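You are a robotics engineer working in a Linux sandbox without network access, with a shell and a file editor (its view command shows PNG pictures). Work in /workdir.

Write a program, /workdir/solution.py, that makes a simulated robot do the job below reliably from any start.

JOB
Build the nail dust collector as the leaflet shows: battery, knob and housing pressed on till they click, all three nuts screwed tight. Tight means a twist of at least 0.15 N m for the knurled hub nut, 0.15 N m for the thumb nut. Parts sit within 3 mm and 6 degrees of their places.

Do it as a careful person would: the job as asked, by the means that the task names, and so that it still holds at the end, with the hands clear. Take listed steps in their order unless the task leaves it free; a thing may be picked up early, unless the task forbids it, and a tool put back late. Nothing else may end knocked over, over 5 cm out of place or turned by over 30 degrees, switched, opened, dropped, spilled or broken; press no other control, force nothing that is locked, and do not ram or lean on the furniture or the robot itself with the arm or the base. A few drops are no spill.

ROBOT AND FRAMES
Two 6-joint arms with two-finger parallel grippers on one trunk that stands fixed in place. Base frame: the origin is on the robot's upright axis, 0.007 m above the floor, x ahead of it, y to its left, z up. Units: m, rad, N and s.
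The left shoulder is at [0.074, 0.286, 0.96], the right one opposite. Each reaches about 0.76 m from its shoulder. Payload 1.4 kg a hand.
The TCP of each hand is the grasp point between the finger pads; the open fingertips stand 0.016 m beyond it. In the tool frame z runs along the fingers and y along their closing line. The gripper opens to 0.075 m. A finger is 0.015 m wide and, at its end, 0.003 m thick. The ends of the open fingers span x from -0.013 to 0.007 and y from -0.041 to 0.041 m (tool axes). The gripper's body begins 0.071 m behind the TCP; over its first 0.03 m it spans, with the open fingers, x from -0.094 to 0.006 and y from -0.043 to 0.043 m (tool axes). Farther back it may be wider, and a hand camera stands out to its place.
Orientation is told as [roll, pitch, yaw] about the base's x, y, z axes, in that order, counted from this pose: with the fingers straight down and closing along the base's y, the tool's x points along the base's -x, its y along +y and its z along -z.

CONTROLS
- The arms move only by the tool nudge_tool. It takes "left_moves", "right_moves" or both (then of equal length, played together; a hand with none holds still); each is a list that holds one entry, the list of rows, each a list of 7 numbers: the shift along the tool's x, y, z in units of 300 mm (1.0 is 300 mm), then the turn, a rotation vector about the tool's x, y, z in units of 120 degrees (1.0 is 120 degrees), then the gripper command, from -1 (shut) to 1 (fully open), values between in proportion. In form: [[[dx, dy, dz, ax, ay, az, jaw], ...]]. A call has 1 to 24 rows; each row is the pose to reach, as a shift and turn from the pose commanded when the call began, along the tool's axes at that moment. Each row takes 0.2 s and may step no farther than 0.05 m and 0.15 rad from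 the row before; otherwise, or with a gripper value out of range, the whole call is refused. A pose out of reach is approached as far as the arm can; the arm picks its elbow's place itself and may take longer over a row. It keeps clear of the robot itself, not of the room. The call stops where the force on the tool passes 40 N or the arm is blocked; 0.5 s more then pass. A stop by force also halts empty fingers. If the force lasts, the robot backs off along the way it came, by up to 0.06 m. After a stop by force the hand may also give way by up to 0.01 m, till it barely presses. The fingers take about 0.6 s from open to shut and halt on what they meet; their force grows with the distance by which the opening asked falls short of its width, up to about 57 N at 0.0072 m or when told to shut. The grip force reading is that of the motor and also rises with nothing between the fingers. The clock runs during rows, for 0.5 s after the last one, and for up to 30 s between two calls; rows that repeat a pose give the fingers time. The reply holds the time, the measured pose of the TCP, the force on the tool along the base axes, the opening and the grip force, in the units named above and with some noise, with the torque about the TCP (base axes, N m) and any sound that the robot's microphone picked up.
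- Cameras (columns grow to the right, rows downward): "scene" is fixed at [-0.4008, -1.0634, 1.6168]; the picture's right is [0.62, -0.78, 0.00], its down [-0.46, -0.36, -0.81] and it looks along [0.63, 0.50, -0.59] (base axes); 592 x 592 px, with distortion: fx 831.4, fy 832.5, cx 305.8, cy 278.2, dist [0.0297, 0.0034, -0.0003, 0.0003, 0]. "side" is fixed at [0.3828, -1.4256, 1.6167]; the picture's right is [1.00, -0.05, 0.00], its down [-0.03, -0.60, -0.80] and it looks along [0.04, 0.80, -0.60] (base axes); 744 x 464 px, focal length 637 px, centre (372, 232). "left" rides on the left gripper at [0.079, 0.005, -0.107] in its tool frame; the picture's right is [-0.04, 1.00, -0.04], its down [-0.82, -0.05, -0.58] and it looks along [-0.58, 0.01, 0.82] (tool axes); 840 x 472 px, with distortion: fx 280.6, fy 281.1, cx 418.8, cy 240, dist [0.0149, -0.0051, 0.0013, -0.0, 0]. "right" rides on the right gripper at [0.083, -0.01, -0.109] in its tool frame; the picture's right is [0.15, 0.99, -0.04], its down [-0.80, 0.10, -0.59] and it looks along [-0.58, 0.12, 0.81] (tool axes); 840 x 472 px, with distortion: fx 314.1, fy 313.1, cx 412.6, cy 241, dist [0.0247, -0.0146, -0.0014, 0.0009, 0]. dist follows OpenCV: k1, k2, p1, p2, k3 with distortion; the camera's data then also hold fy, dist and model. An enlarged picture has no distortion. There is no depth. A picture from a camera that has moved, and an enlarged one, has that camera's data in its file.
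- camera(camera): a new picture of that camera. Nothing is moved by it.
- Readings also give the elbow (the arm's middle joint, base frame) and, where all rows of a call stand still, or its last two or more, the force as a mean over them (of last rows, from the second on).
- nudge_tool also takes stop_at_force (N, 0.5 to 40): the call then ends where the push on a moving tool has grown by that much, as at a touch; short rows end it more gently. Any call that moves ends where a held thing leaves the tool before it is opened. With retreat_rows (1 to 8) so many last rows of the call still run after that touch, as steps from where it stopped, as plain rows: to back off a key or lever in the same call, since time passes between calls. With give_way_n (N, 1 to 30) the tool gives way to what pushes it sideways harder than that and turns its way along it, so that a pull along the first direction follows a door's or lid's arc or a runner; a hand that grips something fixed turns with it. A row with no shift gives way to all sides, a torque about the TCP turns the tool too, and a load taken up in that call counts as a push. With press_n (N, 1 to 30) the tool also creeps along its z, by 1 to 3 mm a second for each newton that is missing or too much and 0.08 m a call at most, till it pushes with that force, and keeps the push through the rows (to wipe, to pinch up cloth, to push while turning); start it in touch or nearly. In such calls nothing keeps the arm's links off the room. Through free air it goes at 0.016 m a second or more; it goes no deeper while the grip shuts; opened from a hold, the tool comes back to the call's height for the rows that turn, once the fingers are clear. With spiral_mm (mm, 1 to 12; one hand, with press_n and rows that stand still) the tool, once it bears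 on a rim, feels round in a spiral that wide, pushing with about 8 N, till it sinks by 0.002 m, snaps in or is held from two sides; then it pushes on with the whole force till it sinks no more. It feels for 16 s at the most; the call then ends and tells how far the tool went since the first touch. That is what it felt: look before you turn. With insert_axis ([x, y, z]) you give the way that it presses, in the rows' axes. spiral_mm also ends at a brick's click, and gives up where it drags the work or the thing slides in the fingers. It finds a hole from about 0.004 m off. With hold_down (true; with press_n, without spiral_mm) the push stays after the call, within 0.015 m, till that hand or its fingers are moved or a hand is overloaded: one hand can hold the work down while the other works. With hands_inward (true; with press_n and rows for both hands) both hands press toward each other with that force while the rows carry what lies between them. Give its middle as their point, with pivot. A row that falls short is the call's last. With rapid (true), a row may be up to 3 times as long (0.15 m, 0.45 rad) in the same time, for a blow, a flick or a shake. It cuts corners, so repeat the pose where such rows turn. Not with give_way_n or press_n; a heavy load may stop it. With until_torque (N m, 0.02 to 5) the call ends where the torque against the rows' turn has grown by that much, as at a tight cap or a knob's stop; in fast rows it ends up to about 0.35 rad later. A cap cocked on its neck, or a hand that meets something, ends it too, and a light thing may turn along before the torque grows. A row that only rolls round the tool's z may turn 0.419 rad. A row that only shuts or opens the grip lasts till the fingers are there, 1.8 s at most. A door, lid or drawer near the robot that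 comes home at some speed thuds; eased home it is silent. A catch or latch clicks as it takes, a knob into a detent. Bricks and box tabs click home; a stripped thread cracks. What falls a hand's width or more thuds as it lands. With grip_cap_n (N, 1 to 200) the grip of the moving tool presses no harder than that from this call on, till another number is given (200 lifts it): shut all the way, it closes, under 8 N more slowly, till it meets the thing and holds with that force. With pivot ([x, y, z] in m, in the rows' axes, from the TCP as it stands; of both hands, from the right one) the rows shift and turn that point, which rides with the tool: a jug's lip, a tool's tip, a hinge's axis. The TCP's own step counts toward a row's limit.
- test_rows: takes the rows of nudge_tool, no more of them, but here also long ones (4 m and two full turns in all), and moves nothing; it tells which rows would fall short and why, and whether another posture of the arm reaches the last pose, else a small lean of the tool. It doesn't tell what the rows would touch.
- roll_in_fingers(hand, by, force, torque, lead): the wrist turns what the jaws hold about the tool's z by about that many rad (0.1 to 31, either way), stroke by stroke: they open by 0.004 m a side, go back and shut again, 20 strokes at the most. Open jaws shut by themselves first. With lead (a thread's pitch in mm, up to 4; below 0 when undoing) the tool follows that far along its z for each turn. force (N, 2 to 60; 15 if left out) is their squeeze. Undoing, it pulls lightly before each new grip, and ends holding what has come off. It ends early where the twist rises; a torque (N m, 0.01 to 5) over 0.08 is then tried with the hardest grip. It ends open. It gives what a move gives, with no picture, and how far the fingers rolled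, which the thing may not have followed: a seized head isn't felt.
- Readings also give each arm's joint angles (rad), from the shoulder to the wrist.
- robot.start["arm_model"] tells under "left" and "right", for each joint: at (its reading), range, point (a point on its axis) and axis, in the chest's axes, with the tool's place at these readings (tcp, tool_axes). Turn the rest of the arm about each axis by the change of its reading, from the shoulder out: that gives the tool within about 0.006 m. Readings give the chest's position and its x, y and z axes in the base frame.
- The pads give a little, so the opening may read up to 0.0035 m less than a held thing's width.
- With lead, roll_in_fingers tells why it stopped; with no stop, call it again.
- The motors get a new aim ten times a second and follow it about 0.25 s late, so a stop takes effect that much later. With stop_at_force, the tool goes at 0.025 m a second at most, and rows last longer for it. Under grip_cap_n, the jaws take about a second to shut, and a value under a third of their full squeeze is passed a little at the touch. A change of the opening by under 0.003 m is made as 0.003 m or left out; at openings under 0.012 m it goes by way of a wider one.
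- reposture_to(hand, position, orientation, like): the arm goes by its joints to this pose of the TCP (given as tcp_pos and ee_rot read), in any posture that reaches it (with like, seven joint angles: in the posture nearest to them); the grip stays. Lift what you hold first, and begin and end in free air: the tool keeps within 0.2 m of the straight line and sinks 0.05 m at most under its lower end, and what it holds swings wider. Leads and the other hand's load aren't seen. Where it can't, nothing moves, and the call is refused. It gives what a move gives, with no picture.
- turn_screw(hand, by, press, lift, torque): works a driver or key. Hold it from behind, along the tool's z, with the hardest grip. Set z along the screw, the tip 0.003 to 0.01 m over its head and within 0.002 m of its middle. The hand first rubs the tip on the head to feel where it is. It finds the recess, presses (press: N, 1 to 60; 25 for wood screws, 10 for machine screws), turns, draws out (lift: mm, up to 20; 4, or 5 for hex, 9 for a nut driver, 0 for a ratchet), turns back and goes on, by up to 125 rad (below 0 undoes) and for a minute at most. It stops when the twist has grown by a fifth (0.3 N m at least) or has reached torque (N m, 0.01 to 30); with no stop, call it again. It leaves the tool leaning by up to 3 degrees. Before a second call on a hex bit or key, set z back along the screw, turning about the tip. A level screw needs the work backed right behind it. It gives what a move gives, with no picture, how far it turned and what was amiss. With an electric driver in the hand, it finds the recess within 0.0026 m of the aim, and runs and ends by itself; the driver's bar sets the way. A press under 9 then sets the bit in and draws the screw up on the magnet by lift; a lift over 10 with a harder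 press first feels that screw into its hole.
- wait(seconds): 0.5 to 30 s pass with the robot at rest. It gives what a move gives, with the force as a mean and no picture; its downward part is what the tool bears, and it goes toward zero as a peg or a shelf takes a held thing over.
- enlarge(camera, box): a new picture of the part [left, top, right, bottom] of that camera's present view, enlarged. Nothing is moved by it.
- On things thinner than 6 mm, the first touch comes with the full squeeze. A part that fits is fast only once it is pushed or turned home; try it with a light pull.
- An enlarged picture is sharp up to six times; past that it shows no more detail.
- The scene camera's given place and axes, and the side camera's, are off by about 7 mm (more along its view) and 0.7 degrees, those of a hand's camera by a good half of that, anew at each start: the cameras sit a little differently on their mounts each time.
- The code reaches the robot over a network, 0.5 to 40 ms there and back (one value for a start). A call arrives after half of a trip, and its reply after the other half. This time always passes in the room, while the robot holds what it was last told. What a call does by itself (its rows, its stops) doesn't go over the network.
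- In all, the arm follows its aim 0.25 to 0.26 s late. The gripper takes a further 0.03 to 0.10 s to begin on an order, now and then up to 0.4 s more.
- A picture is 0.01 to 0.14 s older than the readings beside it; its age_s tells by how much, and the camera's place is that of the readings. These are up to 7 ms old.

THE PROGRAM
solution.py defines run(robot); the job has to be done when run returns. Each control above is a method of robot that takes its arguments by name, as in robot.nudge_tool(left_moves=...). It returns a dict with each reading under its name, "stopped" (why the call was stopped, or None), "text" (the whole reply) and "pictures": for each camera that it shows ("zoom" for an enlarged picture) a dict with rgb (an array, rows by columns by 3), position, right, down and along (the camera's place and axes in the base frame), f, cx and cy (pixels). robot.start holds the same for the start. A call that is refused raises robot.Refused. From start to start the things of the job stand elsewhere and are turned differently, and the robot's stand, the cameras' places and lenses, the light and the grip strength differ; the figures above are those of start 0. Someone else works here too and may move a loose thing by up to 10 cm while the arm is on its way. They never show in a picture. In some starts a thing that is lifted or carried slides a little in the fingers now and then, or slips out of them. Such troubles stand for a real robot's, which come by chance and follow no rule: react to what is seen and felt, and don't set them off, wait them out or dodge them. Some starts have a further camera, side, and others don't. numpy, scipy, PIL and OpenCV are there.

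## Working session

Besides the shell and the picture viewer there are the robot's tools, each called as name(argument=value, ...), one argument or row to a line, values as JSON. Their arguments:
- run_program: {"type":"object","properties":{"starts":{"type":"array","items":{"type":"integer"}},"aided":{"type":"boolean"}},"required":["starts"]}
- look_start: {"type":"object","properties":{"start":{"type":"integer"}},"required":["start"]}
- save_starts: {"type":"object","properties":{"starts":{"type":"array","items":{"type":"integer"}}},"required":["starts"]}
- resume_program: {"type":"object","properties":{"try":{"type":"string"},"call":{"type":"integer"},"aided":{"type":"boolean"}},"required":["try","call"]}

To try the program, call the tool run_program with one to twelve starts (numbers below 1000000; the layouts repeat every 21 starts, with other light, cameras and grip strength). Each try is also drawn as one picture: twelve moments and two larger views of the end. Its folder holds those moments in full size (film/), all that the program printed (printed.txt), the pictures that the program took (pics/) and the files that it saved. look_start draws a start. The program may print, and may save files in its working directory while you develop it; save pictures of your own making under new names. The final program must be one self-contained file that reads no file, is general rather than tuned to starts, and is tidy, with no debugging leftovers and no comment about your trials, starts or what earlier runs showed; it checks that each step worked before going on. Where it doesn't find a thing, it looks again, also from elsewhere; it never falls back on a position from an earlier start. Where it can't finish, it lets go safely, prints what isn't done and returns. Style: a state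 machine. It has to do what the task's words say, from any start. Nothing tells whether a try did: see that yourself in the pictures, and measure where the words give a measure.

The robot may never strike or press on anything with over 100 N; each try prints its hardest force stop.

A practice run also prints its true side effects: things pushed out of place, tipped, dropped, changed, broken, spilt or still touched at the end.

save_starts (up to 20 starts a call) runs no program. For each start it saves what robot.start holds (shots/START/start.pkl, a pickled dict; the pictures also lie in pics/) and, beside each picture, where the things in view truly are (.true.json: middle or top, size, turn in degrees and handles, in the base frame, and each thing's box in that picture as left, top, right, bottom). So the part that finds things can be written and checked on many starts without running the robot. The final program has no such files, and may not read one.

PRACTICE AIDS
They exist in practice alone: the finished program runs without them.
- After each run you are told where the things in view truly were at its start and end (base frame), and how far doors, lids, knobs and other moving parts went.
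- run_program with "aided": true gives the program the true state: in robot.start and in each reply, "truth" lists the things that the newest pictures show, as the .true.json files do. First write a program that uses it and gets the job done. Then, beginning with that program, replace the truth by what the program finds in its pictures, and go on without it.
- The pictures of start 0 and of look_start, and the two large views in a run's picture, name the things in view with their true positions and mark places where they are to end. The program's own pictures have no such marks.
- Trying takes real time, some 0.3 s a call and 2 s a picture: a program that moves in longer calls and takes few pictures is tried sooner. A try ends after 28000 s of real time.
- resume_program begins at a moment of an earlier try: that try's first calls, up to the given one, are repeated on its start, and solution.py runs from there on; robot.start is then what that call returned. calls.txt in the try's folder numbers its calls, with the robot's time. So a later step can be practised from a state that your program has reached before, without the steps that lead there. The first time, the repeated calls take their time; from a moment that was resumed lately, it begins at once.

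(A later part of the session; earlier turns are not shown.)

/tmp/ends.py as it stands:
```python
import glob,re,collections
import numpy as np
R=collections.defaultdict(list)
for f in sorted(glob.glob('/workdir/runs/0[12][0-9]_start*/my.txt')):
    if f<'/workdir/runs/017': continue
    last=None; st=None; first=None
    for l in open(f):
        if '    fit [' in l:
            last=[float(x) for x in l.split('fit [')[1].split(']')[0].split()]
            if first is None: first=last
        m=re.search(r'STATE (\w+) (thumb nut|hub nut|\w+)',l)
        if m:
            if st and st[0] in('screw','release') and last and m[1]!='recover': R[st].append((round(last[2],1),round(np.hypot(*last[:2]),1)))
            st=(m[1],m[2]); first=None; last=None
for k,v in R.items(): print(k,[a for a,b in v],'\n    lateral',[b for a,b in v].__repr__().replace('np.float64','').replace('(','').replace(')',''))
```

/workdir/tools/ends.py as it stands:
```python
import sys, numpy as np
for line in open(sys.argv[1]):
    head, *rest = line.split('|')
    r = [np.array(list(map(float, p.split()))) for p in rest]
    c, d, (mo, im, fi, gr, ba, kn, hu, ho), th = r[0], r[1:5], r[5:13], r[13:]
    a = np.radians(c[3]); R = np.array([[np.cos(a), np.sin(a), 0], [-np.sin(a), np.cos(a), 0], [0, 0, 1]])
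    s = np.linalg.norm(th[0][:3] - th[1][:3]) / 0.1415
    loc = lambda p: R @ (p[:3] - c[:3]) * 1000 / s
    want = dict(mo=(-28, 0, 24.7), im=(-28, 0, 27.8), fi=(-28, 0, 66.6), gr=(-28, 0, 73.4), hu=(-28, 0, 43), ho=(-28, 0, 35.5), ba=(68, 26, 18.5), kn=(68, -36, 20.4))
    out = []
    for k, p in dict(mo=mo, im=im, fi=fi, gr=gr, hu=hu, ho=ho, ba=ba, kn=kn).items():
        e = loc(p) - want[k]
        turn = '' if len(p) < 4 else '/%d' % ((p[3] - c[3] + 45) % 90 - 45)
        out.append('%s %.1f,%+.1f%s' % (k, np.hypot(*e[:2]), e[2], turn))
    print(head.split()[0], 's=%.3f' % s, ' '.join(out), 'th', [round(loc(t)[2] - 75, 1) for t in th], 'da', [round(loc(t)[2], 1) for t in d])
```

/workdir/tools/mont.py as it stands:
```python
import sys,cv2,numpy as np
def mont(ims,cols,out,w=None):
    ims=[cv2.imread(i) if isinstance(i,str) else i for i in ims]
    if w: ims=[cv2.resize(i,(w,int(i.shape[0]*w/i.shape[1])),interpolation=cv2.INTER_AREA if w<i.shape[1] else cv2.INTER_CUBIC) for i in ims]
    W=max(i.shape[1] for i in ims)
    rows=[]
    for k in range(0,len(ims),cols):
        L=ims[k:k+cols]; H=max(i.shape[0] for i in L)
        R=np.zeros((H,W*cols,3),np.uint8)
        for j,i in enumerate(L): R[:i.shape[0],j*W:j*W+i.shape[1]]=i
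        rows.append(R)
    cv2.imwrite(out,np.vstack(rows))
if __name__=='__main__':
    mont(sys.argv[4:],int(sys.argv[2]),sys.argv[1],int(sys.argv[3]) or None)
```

run_program(
  starts=[432,433,434,435,436,437,438,439,440,441,442,443],
)

```text
start 432: the program ran to its end; ended at 1471 s after 1210 calls; force stops 0; side effects: none; picture: runs/047_start432/film.png
truly, at the start (base frame, m): collector chassis middle [0.507, -0.332, 0.764], turned -105.0 degrees; fan damper middle [0.578, 0.182, 0.748], turned 89.0 degrees; fan damper middle [0.38, -0.126, 0.756], turned 159.0 degrees; fan damper middle [0.505, 0.16, 0.748], turned 68.0 degrees; fan damper middle [0.635, -0.277, 0.748], turned 76.0 degrees; fan motor middle [0.48, -0.114, 0.774], turned -68.0 degrees; impeller middle [0.347, -0.322, 0.751], turned 152.0 degrees; pleated filter middle [0.485, -0.526, 0.763], turned -118.0 degrees; top grille middle [0.477, -0.698, 0.759], turned -53.0 degrees; battery pack middle [0.338, -0.439, 0.767], turned 87.0 degrees; speed knob middle [0.281, -0.753, 0.75], turned 86.0 degrees; knurled hub nut middle [0.302, -0.471, 0.756], turned -58.0 degrees; fan housing middle [0.561, 0.004, 0.795], turned -126.0 degrees; thumb nut middle [0.266, -0.405, 0.749], turned 59.0 degrees; thumb nut middle [0.225, -0.736, 0.749], turned -97.0 degrees; fan board middle [0.522, -0.047, 0.746], turned -103.0 degrees
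truly, at the end (base frame, m): collector chassis middle [0.508, -0.332, 0.764], turned -106.0 degrees; fan damper middle [0.543, -0.354, 0.759], turned -11.0 degrees; fan damper middle [0.565, -0.278, 0.759], turned 156.0 degrees; fan damper middle [0.467, -0.333, 0.759], turned -24.0 degrees; fan damper middle [0.488, -0.257, 0.759], turned 66.0 degrees; fan motor middle [0.516, -0.305, 0.788], turned -16.0 degrees; impeller middle [0.516, -0.306, 0.791], turned 149.0 degrees; pleated filter middle [0.515, -0.305, 0.829], turned -105.0 degrees; top grille middle [0.516, -0.305, 0.836], turned 74.0 degrees; battery pack middle [0.515, -0.404, 0.782], turned -106.0 degrees; speed knob middle [0.456, -0.387, 0.784], turned 104.0 degrees; knurled hub nut middle [0.516, -0.305, 0.806], turned 55.0 degrees; fan housing middle [0.516, -0.305, 0.799], turned -105.0 degrees; thumb nut middle [0.583, -0.324, 0.838], turned -142.0 degrees; thumb nut middle [0.448, -0.287, 0.838], turned 33.0 degrees; filter board middle [0.397, -0.586, 0.746], turned -108.0 degrees
GRASP: the battery has slid between the fingers
GRASP: the battery has slid between the fingers
CARRY: the right arm was stopped: stopped in row 11 (right hand): the held thing left the tool; the commanded pose is now the measured one
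UNCOVER: no thumb nut is in sight and in reach
The dust collector is built.

start 433: the program ran to its end; ended at 1443 s after 1074 calls; force stops 0; side effects: none; picture: runs/047_start433/film.png
truly, at the start (base frame, m): collector chassis middle [0.508, -0.253, 0.755], turned -107.0 degrees; fan damper middle [0.368, 0.06, 0.738], turned 116.0 degrees; fan damper middle [0.342, -0.009, 0.738], turned -50.0 degrees; fan damper middle [0.35, -0.184, 0.738], turned 46.0 degrees; fan damper middle [0.35, -0.224, 0.738], turned 171.0 degrees; fan motor middle [0.491, -0.029, 0.765], turned -114.0 degrees; impeller middle [0.605, -0.054, 0.75], turned 140.0 degrees; pleated filter middle [0.465, -0.452, 0.754], turned 92.0 degrees; top grille middle [0.517, -0.614, 0.75], turned 58.0 degrees; battery pack middle [0.37, -0.449, 0.758], turned -41.0 degrees; speed knob middle [0.293, -0.494, 0.749], turned -56.0 degrees; knurled hub nut middle [0.259, -0.508, 0.739], turned -141.0 degrees; fan housing middle [0.6, 0.081, 0.787], turned 77.0 degrees; thumb nut middle [0.381, -0.251, 0.739], turned 160.0 degrees; thumb nut middle [0.313, -0.578, 0.748], turned 22.0 degrees; filter board middle [0.425, -0.535, 0.737], turned -89.0 degrees
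truly, at the end (base frame, m): collector chassis middle [0.509, -0.252, 0.755], turned -107.0 degrees; fan damper middle [0.544, -0.276, 0.75], turned 49.0 degrees; fan damper middle [0.465, -0.252, 0.75], turned -72.0 degrees; fan damper middle [0.49, -0.173, 0.75], turned 79.0 degrees; fan damper middle [0.569, -0.198, 0.75], turned 163.0 degrees; fan motor middle [0.517, -0.225, 0.78], turned -108.0 degrees; impeller middle [0.518, -0.225, 0.784], turned 116.0 degrees; pleated filter middle [0.517, -0.225, 0.823], turned 73.0 degrees; top grille middle [0.518, -0.224, 0.83], turned 73.0 degrees; battery pack middle [0.513, -0.327, 0.773], turned -107.0 degrees; speed knob middle [0.453, -0.308, 0.776], turned -28.0 degrees; knurled hub nut middle [0.517, -0.225, 0.799], turned -170.0 degrees; fan housing middle [0.517, -0.225, 0.791], turned 73.0 degrees; thumb nut middle [0.448, -0.203, 0.832], turned 28.0 degrees; thumb nut middle [0.587, -0.247, 0.832], turned -54.0 degrees; filter board middle [0.425, -0.535, 0.737], turned -89.0 degrees
The dust collector is built.

start 434: the program ran to its end; ended at 1661 s after 1269 calls; force stops 0; side effects: none; picture: runs/047_start434/film.png
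truly, at the start (base frame, m): collector chassis middle [0.577, -0.193, 0.769], turned -98.0 degrees; fan damper middle [0.539, 0.193, 0.76], turned -123.0 degrees; fan damper middle [0.478, 0.088, 0.76], turned -177.0 degrees; fan damper middle [0.409, 0.131, 0.753], turned 85.0 degrees; fan damper middle [0.433, 0.107, 0.76], turned -92.0 degrees; fan motor middle [0.454, -0.084, 0.776], turned -17.0 degrees; impeller middle [0.655, -0.005, 0.763], turned -130.0 degrees; pleated filter middle [0.616, -0.441, 0.767], turned -18.0 degrees; top grille middle [0.582, -0.598, 0.763], turned 54.0 degrees; battery pack middle [0.42, -0.322, 0.772], turned -143.0 degrees; speed knob middle [0.431, -0.199, 0.755], turned -107.0 degrees; knurled hub nut middle [0.458, -0.496, 0.76], turned 73.0 degrees; fan housing middle [0.678, 0.134, 0.8], turned -90.0 degrees; thumb nut middle [0.326, -0.537, 0.753], turned -4.0 degrees; thumb nut middle [0.362, -0.635, 0.753], turned 34.0 degrees; fan board middle [0.561, 0.082, 0.75], turned -96.0 degrees
truly, at the end (base frame, m): collector chassis middle [0.578, -0.193, 0.769], turned -99.0 degrees; fan damper middle [0.616, -0.211, 0.764], turned 127.0 degrees; fan damper middle [0.548, -0.119, 0.764], turned 161.0 degrees; fan damper middle [0.535, -0.199, 0.764], turned 166.0 degrees; fan damper middle [0.629, -0.131, 0.764], turned -96.0 degrees; fan motor middle [0.582, -0.165, 0.794], turned -9.0 degrees; impeller middle [0.583, -0.166, 0.797], turned -159.0 degrees; pleated filter middle [0.582, -0.165, 0.836], turned 81.0 degrees; top grille middle [0.583, -0.165, 0.843], turned 81.0 degrees; battery pack middle [0.593, -0.265, 0.787], turned 81.0 degrees; speed knob middle [0.531, -0.256, 0.789], turned -99.0 degrees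; knurled hub nut middle [0.582, -0.165, 0.813], turned -41.0 degrees; fan housing middle [0.582, -0.165, 0.805], turned -99.0 degrees; thumb nut middle [0.511, -0.154, 0.845], turned -101.0 degrees; thumb nut middle [0.653, -0.176, 0.845], turned -69.0 degrees; filter board middle [0.507, -0.466, 0.75], turned -96.0 degrees
The dust collector is built.

start 435: the program ran to its end; ended at 1519 s after 1204 calls; force stops 0; side effects: none; picture: runs/047_start435/film.png
truly, at the start (base frame, m): collector chassis middle [0.5, 0.011, 0.755], turned -85.0 degrees; fan damper middle [0.268, 0.322, 0.74], turned -145.0 degrees; fan damper middle [0.293, 0.259, 0.74], turned 142.0 degrees; fan damper middle [0.37, 0.279, 0.747], turned 82.0 degrees; fan damper middle [0.335, -0.076, 0.74], turned 82.0 degrees; fan motor middle [0.333, 0.158, 0.765], turned 108.0 degrees; impeller middle [0.519, 0.174, 0.751], turned -44.0 degrees; pleated filter middle [0.521, -0.176, 0.754], turned 35.0 degrees; top grille middle [0.583, -0.322, 0.751], turned -163.0 degrees; battery pack middle [0.379, -0.02, 0.751], turned -165.0 degrees; speed knob middle [0.338, -0.251, 0.742], turned -120.0 degrees; knurled hub nut middle [0.362, -0.45, 0.74], turned 9.0 degrees; fan housing middle [0.509, 0.329, 0.785], turned -77.0 degrees; thumb nut middle [0.379, -0.321, 0.748], turned -85.0 degrees; thumb nut middle [0.332, -0.204, 0.74], turned 41.0 degrees; fan board middle [0.45, 0.275, 0.738], turned -90.0 degrees
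truly, at the end (base frame, m): collector chassis middle [0.504, 0.014, 0.755], turned -87.0 degrees; fan damper middle [0.544, 0.005, 0.751], turned 125.0 degrees; fan damper middle [0.466, 0.001, 0.751], turned -155.0 degrees; fan damper middle [0.54, 0.082, 0.751], turned 87.0 degrees; fan damper middle [0.462, 0.078, 0.751], turned 85.0 degrees; fan motor middle [0.503, 0.041, 0.779], turned 92.0 degrees; impeller middle [0.503, 0.041, 0.783], turned -58.0 degrees; pleated filter middle [0.503, 0.042, 0.82], turned 93.0 degrees; top grille middle [0.503, 0.042, 0.826], turned -87.0 degrees; battery pack middle [0.533, -0.05, 0.774], turned 93.0 degrees; speed knob middle [0.473, -0.053, 0.775], turned -87.0 degrees; knurled hub nut middle [0.503, 0.041, 0.797], turned 4.0 degrees; fan housing middle [0.503, 0.041, 0.79], turned -87.0 degrees; thumb nut middle [0.434, 0.038, 0.828], turned -89.0 degrees; thumb nut middle [0.571, 0.045, 0.828], turned 21.0 degrees; fan board middle [0.45, 0.275, 0.738], turned -90.0 degrees
INSERT: the damper has turned between the fingers
GRASP: no way to go on with this part
The dust collector is built.

start 436: the program ran to its end; ended at 1541 s after 1154 calls; force stops 0; side effects: none; picture: runs/047_start436/film.png
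truly, at the start (base frame, m): collector chassis middle [0.495, -0.274, 0.76], turned -93.0 degrees; fan damper middle [0.585, -0.059, 0.751], turned 137.0 degrees; fan damper middle [0.436, 0.129, 0.751], turned -133.0 degrees; fan damper middle [0.551, 0.2, 0.743], turned -61.0 degrees; fan damper middle [0.623, -0.252, 0.743], turned -112.0 degrees; fan motor middle [0.349, -0.293, 0.761], turned -6.0 degrees; impeller middle [0.369, -0.147, 0.747], turned -97.0 degrees; pleated filter middle [0.486, -0.479, 0.759], turned 96.0 degrees; top grille middle [0.491, -0.642, 0.755], turned -12.0 degrees; battery pack middle [0.396, -0.458, 0.763], turned 155.0 degrees; speed knob middle [0.596, -0.529, 0.746], turned -9.0 degrees; knurled hub nut middle [0.27, -0.67, 0.744], turned 34.0 degrees; fan housing middle [0.627, 0.037, 0.79], turned -128.0 degrees; thumb nut middle [0.273, -0.516, 0.744], turned 28.0 degrees; thumb nut middle [0.38, -0.585, 0.752], turned 145.0 degrees; filter board middle [0.428, -0.559, 0.742], turned -90.0 degrees
truly, at the end (base frame, m): collector chassis middle [0.496, -0.273, 0.76], turned -94.0 degrees; fan damper middle [0.541, -0.209, 0.755], turned 97.0 degrees; fan motor middle [0.498, -0.246, 0.784], turned -5.0 degrees; impeller middle [0.498, -0.246, 0.787], turned -111.0 degrees; pleated filter middle [0.499, -0.245, 0.825], turned 86.0 degrees; top grille middle [0.499, -0.247, 0.832], turned 86.0 degrees; battery pack middle [0.517, -0.342, 0.778], turned -94.0 degrees; speed knob middle [0.456, -0.338, 0.78], turned 8.0 degrees; knurled hub nut middle [0.498, -0.246, 0.802], turned 109.0 degrees; fan housing middle [0.498, -0.246, 0.794], turned -94.0 degrees; thumb nut middle [0.429, -0.24, 0.833], turned 50.0 degrees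; thumb nut middle [0.568, -0.251, 0.833], turned -172.0 degrees; filter board middle [0.428, -0.559, 0.742], turned -90.0 degrees
GRASP: the damper is not where it was expected
The dust collector is built.

start 437: the program ran to its end; ended at 1456 s after 1152 calls; force stops 0; side effects: none; picture: runs/047_start437/film.png
truly, at the start (base frame, m): collector chassis middle [0.528, -0.163, 0.766], turned -99.0 degrees; fan damper middle [0.54, 0.29, 0.751], turned 127.0 degrees; fan damper middle [0.386, -0.092, 0.751], turned -157.0 degrees; fan damper middle [0.496, 0.32, 0.751], turned -36.0 degrees; fan damper middle [0.385, 0.301, 0.751], turned -152.0 degrees; fan motor middle [0.42, 0.17, 0.775], turned -121.0 degrees; impeller middle [0.626, 0.011, 0.762], turned 117.0 degrees; pleated filter middle [0.566, -0.361, 0.765], turned -77.0 degrees; top grille middle [0.622, -0.549, 0.762], turned 5.0 degrees; battery pack middle [0.416, -0.429, 0.769], turned 95.0 degrees; speed knob middle [0.367, -0.186, 0.753], turned -93.0 degrees; knurled hub nut middle [0.409, -0.135, 0.751], turned 151.0 degrees; fan housing middle [0.63, 0.157, 0.796], turned 102.0 degrees; thumb nut middle [0.353, -0.64, 0.752], turned -115.0 degrees; thumb nut middle [0.564, -0.654, 0.752], turned -88.0 degrees; filter board middle [0.499, -0.443, 0.749], turned -86.0 degrees
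truly, at the end (base frame, m): collector chassis middle [0.527, -0.161, 0.766], turned -101.0 degrees; fan damper middle [0.502, -0.09, 0.762], turned -134.0 degrees; fan damper middle [0.562, -0.18, 0.762], turned -94.0 degrees; fan damper middle [0.487, -0.165, 0.762], turned 161.0 degrees; fan motor middle [0.532, -0.135, 0.79], turned 168.0 degrees; impeller middle [0.532, -0.135, 0.793], turned 107.0 degrees; pleated filter middle [0.532, -0.136, 0.829], turned -101.0 degrees; top grille middle [0.532, -0.134, 0.836], turned 79.0 degrees; battery pack middle [0.538, -0.229, 0.784], turned -101.0 degrees; speed knob middle [0.48, -0.218, 0.786], turned -90.0 degrees; knurled hub nut middle [0.532, -0.135, 0.807], turned -163.0 degrees; fan housing middle [0.532, -0.135, 0.8], turned 79.0 degrees; thumb nut middle [0.466, -0.122, 0.837], turned -66.0 degrees; thumb nut middle [0.598, -0.148, 0.837], turned -10.0 degrees; filter board middle [0.499, -0.443, 0.749], turned -86.0 degrees; fan board middle [0.533, 0.106, 0.749], turned -95.0 degrees
The dust collector is built.

start 438: the program ran to its end; ended at 1580 s after 1224 calls; force stops 1, the hardest at 40 N; side effects: none; picture: runs/047_start438/film.png
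truly, at the start (base frame, m): collector chassis middle [0.609, -0.088, 0.755], turned -97.0 degrees; fan damper middle [0.473, 0.191, 0.747], turned 14.0 degrees; fan damper middle [0.404, 0.092, 0.739], turned 74.0 degrees; fan damper middle [0.443, 0.241, 0.747], turned 7.0 degrees; fan damper middle [0.396, 0.013, 0.739], turned 68.0 degrees; fan motor middle [0.515, 0.099, 0.765], turned -44.0 degrees; impeller middle [0.66, 0.083, 0.751], turned -138.0 degrees; pleated filter middle [0.638, -0.293, 0.755], turned 82.0 degrees; top grille middle [0.638, -0.457, 0.751], turned -46.0 degrees; battery pack middle [0.415, -0.275, 0.756], turned 180.0 degrees; speed knob middle [0.433, -0.119, 0.742], turned -177.0 degrees; knurled hub nut middle [0.51, -0.241, 0.748], turned -156.0 degrees; fan housing middle [0.566, 0.243, 0.785], turned 102.0 degrees; thumb nut middle [0.471, -0.274, 0.748], turned -176.0 degrees; thumb nut middle [0.435, -0.552, 0.74], turned -125.0 degrees; fan board middle [0.546, 0.182, 0.738], turned -81.0 degrees
truly, at the end (base frame, m): collector chassis middle [0.498, -0.089, 0.755], turned -86.0 degrees; fan damper middle [0.46, -0.104, 0.751], turned -87.0 degrees; fan damper middle [0.532, -0.022, 0.751], turned 98.0 degrees; fan damper middle [0.537, -0.099, 0.751], turned -62.0 degrees; fan damper middle [0.455, -0.027, 0.751], turned 81.0 degrees; fan motor middle [0.496, -0.063, 0.779], turned -87.0 degrees; impeller middle [0.496, -0.063, 0.782], turned -163.0 degrees; pleated filter middle [0.497, -0.063, 0.819], turned 94.0 degrees; top grille middle [0.497, -0.062, 0.826], turned 94.0 degrees; battery pack middle [0.527, -0.153, 0.773], turned -86.0 degrees; speed knob middle [0.468, -0.157, 0.775], turned -157.0 degrees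; knurled hub nut middle [0.496, -0.063, 0.796], turned -154.0 degrees; fan housing middle [0.496, -0.063, 0.789], turned 94.0 degrees; thumb nut middle [0.564, -0.058, 0.827], turned 136.0 degrees; thumb nut middle [0.428, -0.067, 0.827], turned -115.0 degrees; fan board middle [0.546, 0.182, 0.738], turned -81.0 degrees
CARRY: the left arm was stopped: stopped in row 6 (left hand): the held thing left the tool; the commanded pose is now the measured one
PRESS: the right arm was stopped: stopped in row 3 (right hand): the force on the tool passed its limit at 40 N (the readings are from after the stop); the commanded pose is now the measured one
SCREW: the right arm was stopped: stopped in row 2 (right hand): the held thing left the tool; the commanded pose is now the measured one
The dust collector is built.

start 439: the program ran to its end; ended at 1552 s after 1249 calls; force stops 0; side effects: none; picture: runs/047_start439/film.png
truly, at the start (base frame, m): collector chassis middle [0.507, -0.207, 0.752], turned -93.0 degrees; fan damper middle [0.34, 0.068, 0.744], turned -16.0 degrees; fan damper middle [0.362, 0.105, 0.744], turned 15.0 degrees; fan damper middle [0.644, -0.12, 0.736], turned 107.0 degrees; fan damper middle [0.52, 0.247, 0.736], turned -138.0 degrees; fan motor middle [0.374, -0.274, 0.753], turned -179.0 degrees; impeller middle [0.566, -0.024, 0.747], turned 89.0 degrees; pleated filter middle [0.575, -0.395, 0.751], turned 169.0 degrees; top grille middle [0.626, -0.546, 0.747], turned -172.0 degrees; battery pack middle [0.39, -0.432, 0.755], turned 84.0 degrees; speed knob middle [0.323, -0.447, 0.739], turned -74.0 degrees; knurled hub nut middle [0.338, -0.609, 0.737], turned 118.0 degrees; fan housing middle [0.532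, 0.109, 0.781], turned -176.0 degrees; thumb nut middle [0.659, -0.265, 0.737], turned -177.0 degrees; thumb nut middle [0.486, -0.693, 0.737], turned 93.0 degrees; filter board middle [0.505, -0.473, 0.735], turned -88.0 degrees
truly, at the end (base frame, m): collector chassis middle [0.508, -0.206, 0.752], turned -94.0 degrees; fan damper middle [0.551, -0.144, 0.747], turned -54.0 degrees; fan damper middle [0.47, -0.214, 0.747], turned 33.0 degrees; fan damper middle [0.476, -0.139, 0.747], turned 136.0 degrees; fan damper middle [0.545, -0.22, 0.747], turned 52.0 degrees; fan motor middle [0.51, -0.179, 0.775], turned 175.0 degrees; impeller middle [0.511, -0.179, 0.778], turned 72.0 degrees; pleated filter middle [0.51, -0.179, 0.814], turned -94.0 degrees; top grille middle [0.51, -0.179, 0.821], turned 86.0 degrees; battery pack middle [0.528, -0.271, 0.769], turned -95.0 degrees; speed knob middle [0.47, -0.267, 0.771], turned -71.0 degrees; knurled hub nut middle [0.51, -0.179, 0.792], turned 17.0 degrees; fan housing middle [0.51, -0.179, 0.785], turned -94.0 degrees; thumb nut middle [0.444, -0.175, 0.822], turned 8.0 degrees; thumb nut middle [0.577, -0.184, 0.822], turned 4.0 degrees; filter board middle [0.505, -0.473, 0.735], turned -88.0 degrees
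INSERT: the chassis is not where it was expected
GRASP: the battery has slipped out of the fingers
RECOVER: the right arm was stopped: stopped in row 1 (right hand): the held thing left the tool; the commanded pose is now the measured one
GRASP: the battery has slid between the fingers
The dust collector is built.

start 440: the program ran to its end; ended at 1542 s after 1141 calls; force stops 0; side effects: none; picture: runs/047_start440/film.png
truly, at the start (base frame, m): collector chassis middle [0.535, -0.209, 0.764], turned -85.0 degrees; fan damper middle [0.538, 0.107, 0.755], turned -119.0 degrees; fan damper middle [0.469, 0.153, 0.755], turned 83.0 degrees; fan damper middle [0.58, 0.251, 0.747], turned -54.0 degrees; fan damper middle [0.431, -0.101, 0.747], turned 143.0 degrees; fan motor middle [0.518, -0.005, 0.774], turned -30.0 degrees; impeller middle [0.665, -0.008, 0.759], turned -63.0 degrees; pleated filter middle [0.448, -0.392, 0.763], turned 12.0 degrees; top grille middle [0.493, -0.554, 0.759], turned 21.0 degrees; battery pack middle [0.337, -0.339, 0.767], turned 158.0 degrees; speed knob middle [0.385, -0.185, 0.75], turned -105.0 degrees; knurled hub nut middle [0.315, -0.561, 0.756], turned 81.0 degrees; fan housing middle [0.718, 0.104, 0.795], turned -95.0 degrees; thumb nut middle [0.278, -0.471, 0.748], turned -5.0 degrees; thumb nut middle [0.36, -0.519, 0.756], turned -96.0 degrees; filter board middle [0.462, -0.482, 0.746], turned -95.0 degrees
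truly, at the end (base frame, m): collector chassis middle [0.538, -0.205, 0.764], turned -92.0 degrees; fan damper middle [0.58, -0.138, 0.759], turned -145.0 degrees; fan damper middle [0.497, -0.217, 0.759], turned 50.0 degrees; fan damper middle [0.577, -0.219, 0.759], turned -126.0 degrees; fan damper middle [0.499, -0.136, 0.759], turned 132.0 degrees; fan motor middle [0.538, -0.177, 0.788], turned -92.0 degrees; impeller middle [0.539, -0.177, 0.792], turned -48.0 degrees; pleated filter middle [0.538, -0.177, 0.83], turned 89.0 degrees; top grille middle [0.539, -0.178, 0.837], turned -91.0 degrees; battery pack middle [0.562, -0.275, 0.783], turned -92.0 degrees; speed knob middle [0.5, -0.273, 0.784], turned -98.0 degrees; knurled hub nut middle [0.538, -0.177, 0.807], turned 56.0 degrees; fan housing middle [0.539, -0.177, 0.799], turned -91.0 degrees; thumb nut middle [0.467, -0.176, 0.839], turned -25.0 degrees; thumb nut middle [0.61, -0.179, 0.839], turned -145.0 degrees; filter board middle [0.462, -0.482, 0.746], turned -95.0 degrees
The dust collector is built.

start 441: the program ran to its end; ended at 1562 s after 1202 calls; force stops 0; side effects: none; picture: runs/047_start441/film.png
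truly, at the start (base frame, m): collector chassis middle [0.565, -0.288, 0.754], turned -107.0 degrees; fan damper middle [0.756, -0.055, 0.739], turned -82.0 degrees; fan damper middle [0.556, 0.006, 0.746], turned -6.0 degrees; fan damper middle [0.554, 0.148, 0.739], turned -147.0 degrees; fan damper middle [0.421, -0.034, 0.739], turned -46.0 degrees; fan motor middle [0.448, -0.166, 0.76], turned 7.0 degrees; impeller middle [0.632, -0.132, 0.749], turned 14.0 degrees; pleated filter middle [0.545, -0.539, 0.753], turned 84.0 degrees; top grille middle [0.481, -0.704, 0.749], turned 137.0 degrees; battery pack middle [0.378, -0.294, 0.75], turned 25.0 degrees; speed knob middle [0.327, -0.73, 0.741], turned 180.0 degrees; knurled hub nut middle [0.431, -0.337, 0.739], turned -26.0 degrees; fan housing middle [0.661, 0.008, 0.784], turned 86.0 degrees; thumb nut middle [0.334, -0.645, 0.747], turned -168.0 degrees; thumb nut middle [0.35, -0.396, 0.739], turned 42.0 degrees; fan board middle [0.592, -0.03, 0.737], turned -106.0 degrees
truly, at the end (base frame, m): collector chassis middle [0.482, -0.284, 0.754], turned -99.0 degrees; fan damper middle [0.518, -0.301, 0.75], turned -164.0 degrees; fan damper middle [0.53, -0.225, 0.75], turned -33.0 degrees; fan damper middle [0.442, -0.29, 0.75], turned -150.0 degrees; fan damper middle [0.453, -0.213, 0.75], turned -62.0 degrees; fan motor middle [0.486, -0.258, 0.778], turned -99.0 degrees; impeller middle [0.486, -0.257, 0.781], turned 5.0 degrees; pleated filter middle [0.486, -0.257, 0.818], turned 81.0 degrees; top grille middle [0.485, -0.258, 0.825], turned 81.0 degrees; battery pack middle [0.497, -0.353, 0.772], turned 81.0 degrees; speed knob middle [0.438, -0.344, 0.774], turned 136.0 degrees;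 knurled hub nut middle [0.486, -0.258, 0.796], turned 172.0 degrees; fan housing middle [0.486, -0.258, 0.788], turned 81.0 degrees; thumb nut middle [0.418, -0.247, 0.826], turned 51.0 degrees; thumb nut middle [0.554, -0.268, 0.826], turned -143.0 degrees
The dust collector is built.

start 442: the program ran to its end; ended at 1442 s after 1165 calls; force stops 1, the hardest at 40 N; side effects: none; picture: runs/047_start442/film.png
truly, at the start (base frame, m): collector chassis middle [0.595, -0.165, 0.769], turned -85.0 degrees; fan damper middle [0.39, 0.033, 0.762], turned 138.0 degrees; fan damper middle [0.34, 0.22, 0.754], turned -130.0 degrees; fan damper middle [0.469, 0.363, 0.754], turned 167.0 degrees; fan damper middle [0.405, 0.273, 0.754], turned -132.0 degrees; fan motor middle [0.452, -0.219, 0.771], turned -13.0 degrees; impeller middle [0.483, 0.04, 0.765], turned 70.0 degrees; pleated filter middle [0.671, -0.353, 0.769], turned 91.0 degrees; top grille middle [0.677, -0.501, 0.765], turned 12.0 degrees; battery pack middle [0.415, -0.33, 0.77], turned -173.0 degrees; speed knob middle [0.424, -0.111, 0.756], turned -150.0 degrees; knurled hub nut middle [0.504, -0.584, 0.762], turned -157.0 degrees; fan housing middle [0.567, 0.185, 0.8], turned -80.0 degrees; thumb nut middle [0.593, -0.627, 0.755], turned 60.0 degrees; thumb nut middle [0.459, -0.5, 0.763], turned -103.0 degrees; fan board middle [0.534, 0.112, 0.752], turned -84.0 degrees
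truly, at the end (base frame, m): collector chassis middle [0.504, -0.183, 0.769], turned -82.0 degrees; fan damper middle [0.457, -0.124, 0.765], turned 136.0 degrees; fan damper middle [0.532, -0.113, 0.765], turned -129.0 degrees; fan damper middle [0.544, -0.189, 0.765], turned 112.0 degrees; fan damper middle [0.468, -0.2, 0.765], turned -115.0 degrees; fan motor middle [0.5, -0.157, 0.793], turned 8.0 degrees; impeller middle [0.5, -0.157, 0.796], turned 66.0 degrees; pleated filter middle [0.501, -0.157, 0.833], turned 99.0 degrees; top grille middle [0.501, -0.156, 0.839], turned 98.0 degrees; battery pack middle [0.538, -0.244, 0.788], turned -81.0 degrees; speed knob middle [0.48, -0.252, 0.789], turned -112.0 degrees; knurled hub nut middle [0.5, -0.157, 0.81], turned 141.0 degrees; fan housing middle [0.5, -0.157, 0.803], turned -81.0 degrees; thumb nut middle [0.567, -0.147, 0.841], turned -34.0 degrees; thumb nut middle [0.433, -0.167, 0.841], turned 156.0 degrees; fan board middle [0.534, 0.112, 0.752], turned -84.0 degrees
The dust collector is built.

start 443: the program ran to its end; ended at 1412 s after 1175 calls; force stops 0; side effects: none; picture: runs/047_start443/film.png
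truly, at the start (base frame, m): collector chassis middle [0.498, -0.21, 0.764], turned -99.0 degrees; fan damper middle [0.379, -0.095, 0.749], turned 70.0 degrees; fan damper middle [0.344, -0.218, 0.749], turned 175.0 degrees; fan damper middle [0.356, 0.141, 0.749], turned 153.0 degrees; fan damper middle [0.346, -0.034, 0.756], turned 99.0 degrees; fan motor middle [0.42, 0.026, 0.774], turned -180.0 degrees; impeller middle [0.584, -0.043, 0.76], turned 90.0 degrees; pleated filter middle [0.484, -0.396, 0.764], turned 74.0 degrees; top grille middle [0.469, -0.62, 0.76], turned -144.0 degrees; battery pack middle [0.238, -0.509, 0.764], turned 169.0 degrees; speed knob middle [0.312, -0.255, 0.751], turned 59.0 degrees; knurled hub nut middle [0.291, -0.417, 0.757], turned -159.0 degrees; fan housing middle [0.588, 0.146, 0.794], turned -100.0 degrees; thumb nut middle [0.385, -0.235, 0.749], turned 51.0 degrees; thumb nut middle [0.312, -0.655, 0.749], turned -85.0 degrees; filter board middle [0.418, -0.472, 0.747], turned -101.0 degrees
truly, at the end (base frame, m): collector chassis middle [0.5, -0.209, 0.764], turned -100.0 degrees; fan damper middle [0.474, -0.139, 0.76], turned 75.0 degrees; fan damper middle [0.548, -0.152, 0.76], turned 178.0 degrees; fan damper middle [0.535, -0.227, 0.76], turned -92.0 degrees; fan damper middle [0.46, -0.214, 0.76], turned 86.0 degrees; fan motor middle [0.504, -0.183, 0.787], turned 169.0 degrees; impeller middle [0.505, -0.183, 0.791], turned 62.0 degrees; pleated filter middle [0.505, -0.183, 0.827], turned 80.0 degrees; top grille middle [0.503, -0.183, 0.834], turned -101.0 degrees; battery pack middle [0.512, -0.277, 0.781], turned -101.0 degrees; speed knob middle [0.454, -0.266, 0.783], turned 78.0 degrees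; knurled hub nut middle [0.504, -0.183, 0.805], turned -100.0 degrees; fan housing middle [0.504, -0.183, 0.798], turned -100.0 degrees; thumb nut middle [0.438, -0.171, 0.835], turned 38.0 degrees; thumb nut middle [0.571, -0.195, 0.835], turned -59.0 degrees; filter board middle [0.418, -0.472, 0.747], turned -101.0 degrees
The dust collector is built.
```

```bash
cd /workdir && cat > /tmp/ends047.txt <<'EOF'
432 | .508 -.332 .764 -106 | .543 -.354 .759 | .565 -.278 .759 | .467 -.333 .759 | .488 -.257 .759 | .516 -.305 .788 -16 | .516 -.306 .791 | .515 -.305 .829 -105 | .516 -.305 .836 74 | .515 -.404 .782 -106 | .456 -.387 .784 | .516 -.305 .806 | .516 -.305 .799 -105 | .583 -.324 .838 | .448 -.287 .838
433 | .509 -.252 .755 -107 | .544 -.276 .75 | .465 -.252 .75 | .49 -.173 .75 | .569 -.198 .75 | .517 -.225 .78 -108 | .518 -.225 .784 | .517 -.225 .823 73 | .518 -.224 .83 73 | .513 -.327 .773 -107 | .453 -.308 .776 | .517 -.225 .799 | .517 -.225 .791 73 | .448 -.203 .832 | .587 -.247 .832
434 | .578 -.193 .769 -99 | .616 -.211 .764 | .548 -.119 .764 | .535 -.199 .764 | .629 -.131 .764 | .582 -.165 .794 -9 | .583 -.166 .797 | .582 -.165 .836 81 | .583 -.165 .843 81 | .593 -.265 .787 81 | .531 -.256 .789 | .582 -.165 .813 | .582 -.165 .805 -99 | .511 -.154 .845 | .653 -.176 .845
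435 | .504 .014 .755 -87 | .544 .005 .751 | .466 .001 .751 | .54 .082 .751 | .462 .078 .751 | .503 .041 .779 92 | .503 .041 .783 | .503 .042 .82 93 | .503 .042 .826 -87 | .533 -.05 .774 93 | .473 -.053 .775 | .503 .041 .797 | .503 .041 .79 -87 | .434 .038 .828 | .571 .045 .828
436 | .496 -.273 .76 -94 | .541 -.209 .755 | .541 -.209 .755 | .541 -.209 .755 | .541 -.209 .755 | .498 -.246 .784 -5 | .498 -.246 .787 | .499 -.245 .825 86 | .499 -.247 .832 86 | .517 -.342 .778 -94 | .456 -.338 .78 | .498 -.246 .802 | .498 -.246 .794 -94 | .429 -.24 .833 | .568 -.251 .833
437 | .527 -.161 .766 -101 | .502 -.09 .762 | .562 -.18 .762 | .487 -.165 .762 | .487 -.165 .762 | .532 -.135 .79 168 | .532 -.135 .793 | .532 -.136 .829 -101 | .532 -.134 .836 79 | .538 -.229 .784 -101 | .48 -.218 .786 | .532 -.135 .807 | .532 -.135 .8 79 | .466 -.122 .837 | .598 -.148 .837
438 | .498 -.089 .755 -86 | .46 -.104 .751 | .532 -.022 .751 | .537 -.099 .751 | .455 -.027 .751 | .496 -.063 .779 -87 | .496 -.063 .782 | .497 -.063 .819 94 | .497 -.062 .826 94 | .527 -.153 .773 -86 | .468 -.157 .775 | .496 -.063 .796 | .496 -.063 .789 94 | .564 -.058 .827 | .428 -.067 .827
439 | .508 -.206 .752 -94 | .551 -.144 .747 | .47 -.214 .747 | .476 -.139 .747 | .545 -.22 .747 | .51 -.179 .775 175 | .511 -.179 .778 | .51 -.179 .814 -94 | .51 -.179 .821 86 | .528 -.271 .769 -95 | .47 -.267 .771 | .51 -.179 .792 | .51 -.179 .785 -94 | .444 -.175 .822 | .577 -.184 .822
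440 | .538 -.205 .764 -92 | .58 -.138 .759 | .497 -.217 .759 | .577 -.219 .759 | .499 -.136 .759 | .538 -.177 .788 -92 | .539 -.177 .792 | .538 -.177 .83 89 | .539 -.178 .837 -91 | .562 -.275 .783 -92 | .5 -.273 .784 | .538 -.177 .807 | .539 -.177 .799 -91 | .467 -.176 .839 | .61 -.179 .839
441 | .482 -.284 .754 -99 | .518 -.301 .75 | .53 -.225 .75 | .442 -.29 .75 | .453 -.213 .75 | .486 -.258 .778 -99 | .486 -.257 .781 | .486 -.257 .818 81 | .485 -.258 .825 81 | .497 -.353 .772 81 | .438 -.344 .774 | .486 -.258 .796 | .486 -.258 .788 81 | .418 -.247 .826 | .554 -.268 .826
442 | .504 -.183 .769 -82 | .457 -.124 .765 | .532 -.113 .765 | .544 -.189 .765 | .468 -.2 .765 | .5 -.157 .793 8 | .5 -.157 .796 | .501 -.157 .833 99 | .501 -.156 .839 98 | .538 -.244 .788 -81 | .48 -.252 .789 | .5 -.157 .81 | .5 -.157 .803 -81 | .567 -.147 .841 | .433 -.167 .841
443 | .5 -.209 .764 -100 | .474 -.139 .76 | .548 -.152 .76 | .535 -.227 .76 | .46 -.214 .76 | .504 -.183 .787 169 | .505 -.183 .791 | .505 -.183 .827 80 | .503 -.183 .834 -101 | .512 -.277 .781 -101 | .454 -.266 .783 | .504 -.183 .805 | .504 -.183 .798 -100 | .438 -.171 .835 | .571 -.195 .835
EOF
python tools/ends.py /tmp/ends047.txt | sed 's/np.float64//g'; cat tools/plain.py; ls runs/047_start436/film; ls runs/047_start436/pics | wc -l; df -h /workdir | tail -1
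```

```text
432 s=0.989 mo 0.5,-0.4/0 im 0.7,-0.5 fi 0.7,-0.9/1 gr 0.5,-0.6/0 hu 0.5,-0.5 ho 0.5,-0.1/1 ba 0.9,-0.3/0 kn 0.8,-0.2 th [(-0.2), (-0.2)] da [(-5.1), (-5.1), (-5.1), (-5.1)]
433 s=1.030 mo 0.7,-0.4/-1 im 0.8,+0.3 fi 0.7,-0.6/0 gr 0.7,-0.6/0 hu 0.7,-0.3 ho 0.7,-0.6/0 ba 1.1,-1.0/0 kn 0.2,-0.0 th [(-0.3), (-0.3)] da [(-4.9), (-4.9), (-4.9), (-4.9)]
434 s=1.016 mo 0.4,-0.1/0 im 1.2,-0.2 fi 0.4,-0.6/0 gr 0.5,-0.5/0 hu 0.4,+0.3 ho 0.4,-0.0/0 ba 0.4,-0.8/0 kn 0.5,-0.7 th [(-0.2), (-0.2)] da [(-4.9), (-4.9), (-4.9), (-4.9)]
435 s=0.969 mo 0.4,+0.1/-1 im 0.4,+1.1 fi 1.0,+0.4/0 gr 1.0,-0.2/0 hu 0.4,+0.3 ho 0.4,+0.6/0 ba 0.7,+1.1/0 kn 0.8,+0.2 th [(0.3), (0.3)] da [(-4.1), (-4.1), (-4.1), (-4.1)]
436 s=0.985 mo 0.5,-0.3/-1 im 0.5,-0.4 fi 1.2,-0.6/0 gr 1.9,-0.3/0 hu 0.5,-0.4 ho 0.5,-1.0/0 ba 0.4,-0.2/0 kn 0.6,-0.1 th [(-0.9), (-0.9)] da [(-5.1), (-5.1), (-5.1), (-5.1)]
437 s=0.951 mo 0.2,+0.5/-1 im 0.2,+0.6 fi 1.2,-0.3/0 gr 0.9,+0.2/0 hu 0.2,+0.1 ho 0.2,+0.3/0 ba 1.0,+0.4/0 kn 1.1,+0.6 th [(-0.3), (-0.3)] da [(-4.2), (-4.2), (-4.2), (-4.2)]
438 s=0.963 mo 0.9,+0.2/-1 im 0.9,+0.2 fi 1.3,-0.2/0 gr 0.9,+0.3/0 hu 0.9,-0.4 ho 0.9,-0.2/0 ba 0.7,+0.2/0 kn 0.3,+0.4 th [(-0.3), (-0.3)] da [(-4.2), (-4.2), (-4.2), (-4.2)]
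439 s=0.942 mo 0.7,-0.3/-1 im 1.4,-0.2 fi 0.7,-0.8/0 gr 0.7,-0.2/0 hu 0.7,-0.5 ho 0.7,-0.5/0 ba 0.7,-0.5/-1 kn 0.7,-0.2 th [(-0.7), (-0.7)] da [(-5.3), (-5.3), (-5.3), (-5.3)]
440 s=1.011 mo 1.0,-1.0/0 im 0.3,-0.1 fi 1.0,-1.3/1 gr 1.3,-1.2/1 hu 1.0,-0.5 ho 0.3,-0.9/1 ba 0.4,+0.3/0 kn 0.9,-0.6 th [(-0.8), (-0.8)] da [(-4.9), (-4.9), (-4.9), (-4.9)]
441 s=0.973 mo 1.0,-0.0/0 im 0.3,-0.0 fi 0.3,-0.8/0 gr 1.6,-0.4/0 hu 1.0,+0.2 ho 1.0,-0.5/0 ba 0.5,+0.0/0 kn 1.0,+0.2 th [(-1.0), (-1.0)] da [(-4.1), (-4.1), (-4.1), (-4.1)]
442 s=0.957 mo 0.6,+0.4/0 im 0.6,+0.4 fi 1.0,+0.2/1 gr 0.9,-0.3/0 hu 0.6,-0.2 ho 0.6,+0.0/1 ba 0.3,+1.3/1 kn 1.2,+0.5 th [(0.2), (0.2)] da [(-4.2), (-4.2), (-4.2), (-4.2)]
443 s=0.955 mo 0.8,-0.6/-1 im 0.5,+0.5 fi 0.5,-0.6/0 gr 1.8,-0.1/-1 hu 0.8,-0.1 ho 0.8,+0.1/0 ba 1.3,-0.7/-1 kn 1.4,-0.5 th [(-0.7), (-0.7)] da [(-4.2), (-4.2), (-4.2), (-4.2)]
"""plain.py RUN_START cols width first last [step]: pictures of a try without logs, by call number"""
import sys,glob,os,json,cv2; sys.path.insert(0,'/workdir/tools')
from mont import mont
def pics(name):
    r,s=name.split('_'); d=f'/workdir/runs/{r}_start{s}'
    files=sorted((f for f in glob.glob(d+'/pics/*_zoom.png')),key=lambda x:int(os.path.basename(x).split('_')[0]))
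    calls=[l.split() for l in open(d+'/calls.txt')]; E=[(int(c[0]),float(c[1])) for c in calls if c[3]=='enlarge']
    assert len(E)==len(files),(len(E),len(files))
    return [(n,t,f) for (n,t),f in zip(E,files)]
if __name__=='__main__':
    P=pics(sys.argv[1]); a=sys.argv[4:]
    if a[0]=='list':
        for n,t,f in P:
            if int(a[1])<=n<=int(a[2]): j=json.load(open(f[:-3]+'json')); print(n,t,j.get('position'),j.get('along'),j.get('f'))
        sys.exit()
    sel=[p for p in P if int(a[0])<=p[0]<=int(a[1])][::int(a[2]) if len(a)>2 else 1] if ',' not in a[0] else [p for p in P if str(p[0]) in a[0].split(',')]
    ims=[]
    for n,t,f in sel:
        im=cv2.imread(f); cv2.putText(im,f'{n}',(5,45),0,1.6,(0,0,255),3); ims.append(im)
    mont(ims,int(sys.argv[2]),'/tmp/m.png',int(sys.argv[3])); print(len(ims))
00_0s.png
01_44s.png
02_94s.png
03_151s.png
04_236s.png
05_372s.png
06_512s.png
07_672s.png
08_827s.png
09_1021s.png
10_1259s.png
11_1541s.png
698
/dev/vda        252G   54G   28G  66% /
```

```bash
cd /workdir && ls runs/047_start437/film | tr '\n' ' '; awk '$2>440 && $2<540 && $4=="enlarge"{print $1}' runs/047_start436/calls.txt | sed -n '1p;$p'; python tools/plain.py 047_436 6 1500 440 560 4
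```

```text
00_0s.png 01_50s.png 02_88s.png 03_145s.png 04_229s.png 05_359s.png 06_493s.png 07_678s.png 08_838s.png 09_1033s.png 10_1207s.png 11_1456s.png 398
496
9
```

View /tmp/m.png

```text
read_image /tmp/m.png failed: ret.returncode=1, ret.stderr=b'convert: the picture is 9000x1696 pixels; each side may be at most 4096\n'
```

```bash
cd /workdir && python tools/plain.py 047_436 5 300 400 520 4
```

```text
12
```

View /tmp/m.png

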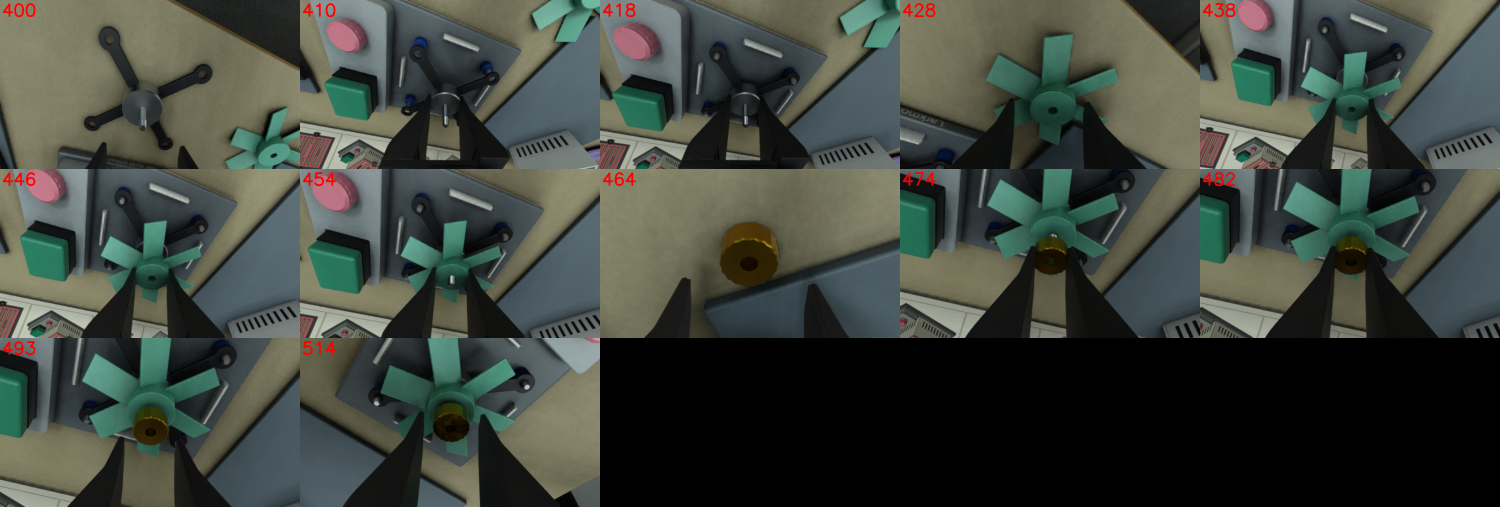

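```bash
cd /workdir && python tools/plain.py 047_436 4 375 378 396 2 && cp /tmp/m.png /tmp/m1.png; python tools/plain.py 047_437 6 250 380 520 5 && python -c "
import cv2,numpy as np
a,b=cv2.imread('/tmp/m1.png'),cv2.imread('/tmp/m.png'); w=min(a.shape[1],b.shape[1]); cv2.imwrite('/tmp/m2.png',np.vstack([a[:,:w],b[:,:w]]))"
```

```text
5
10
```

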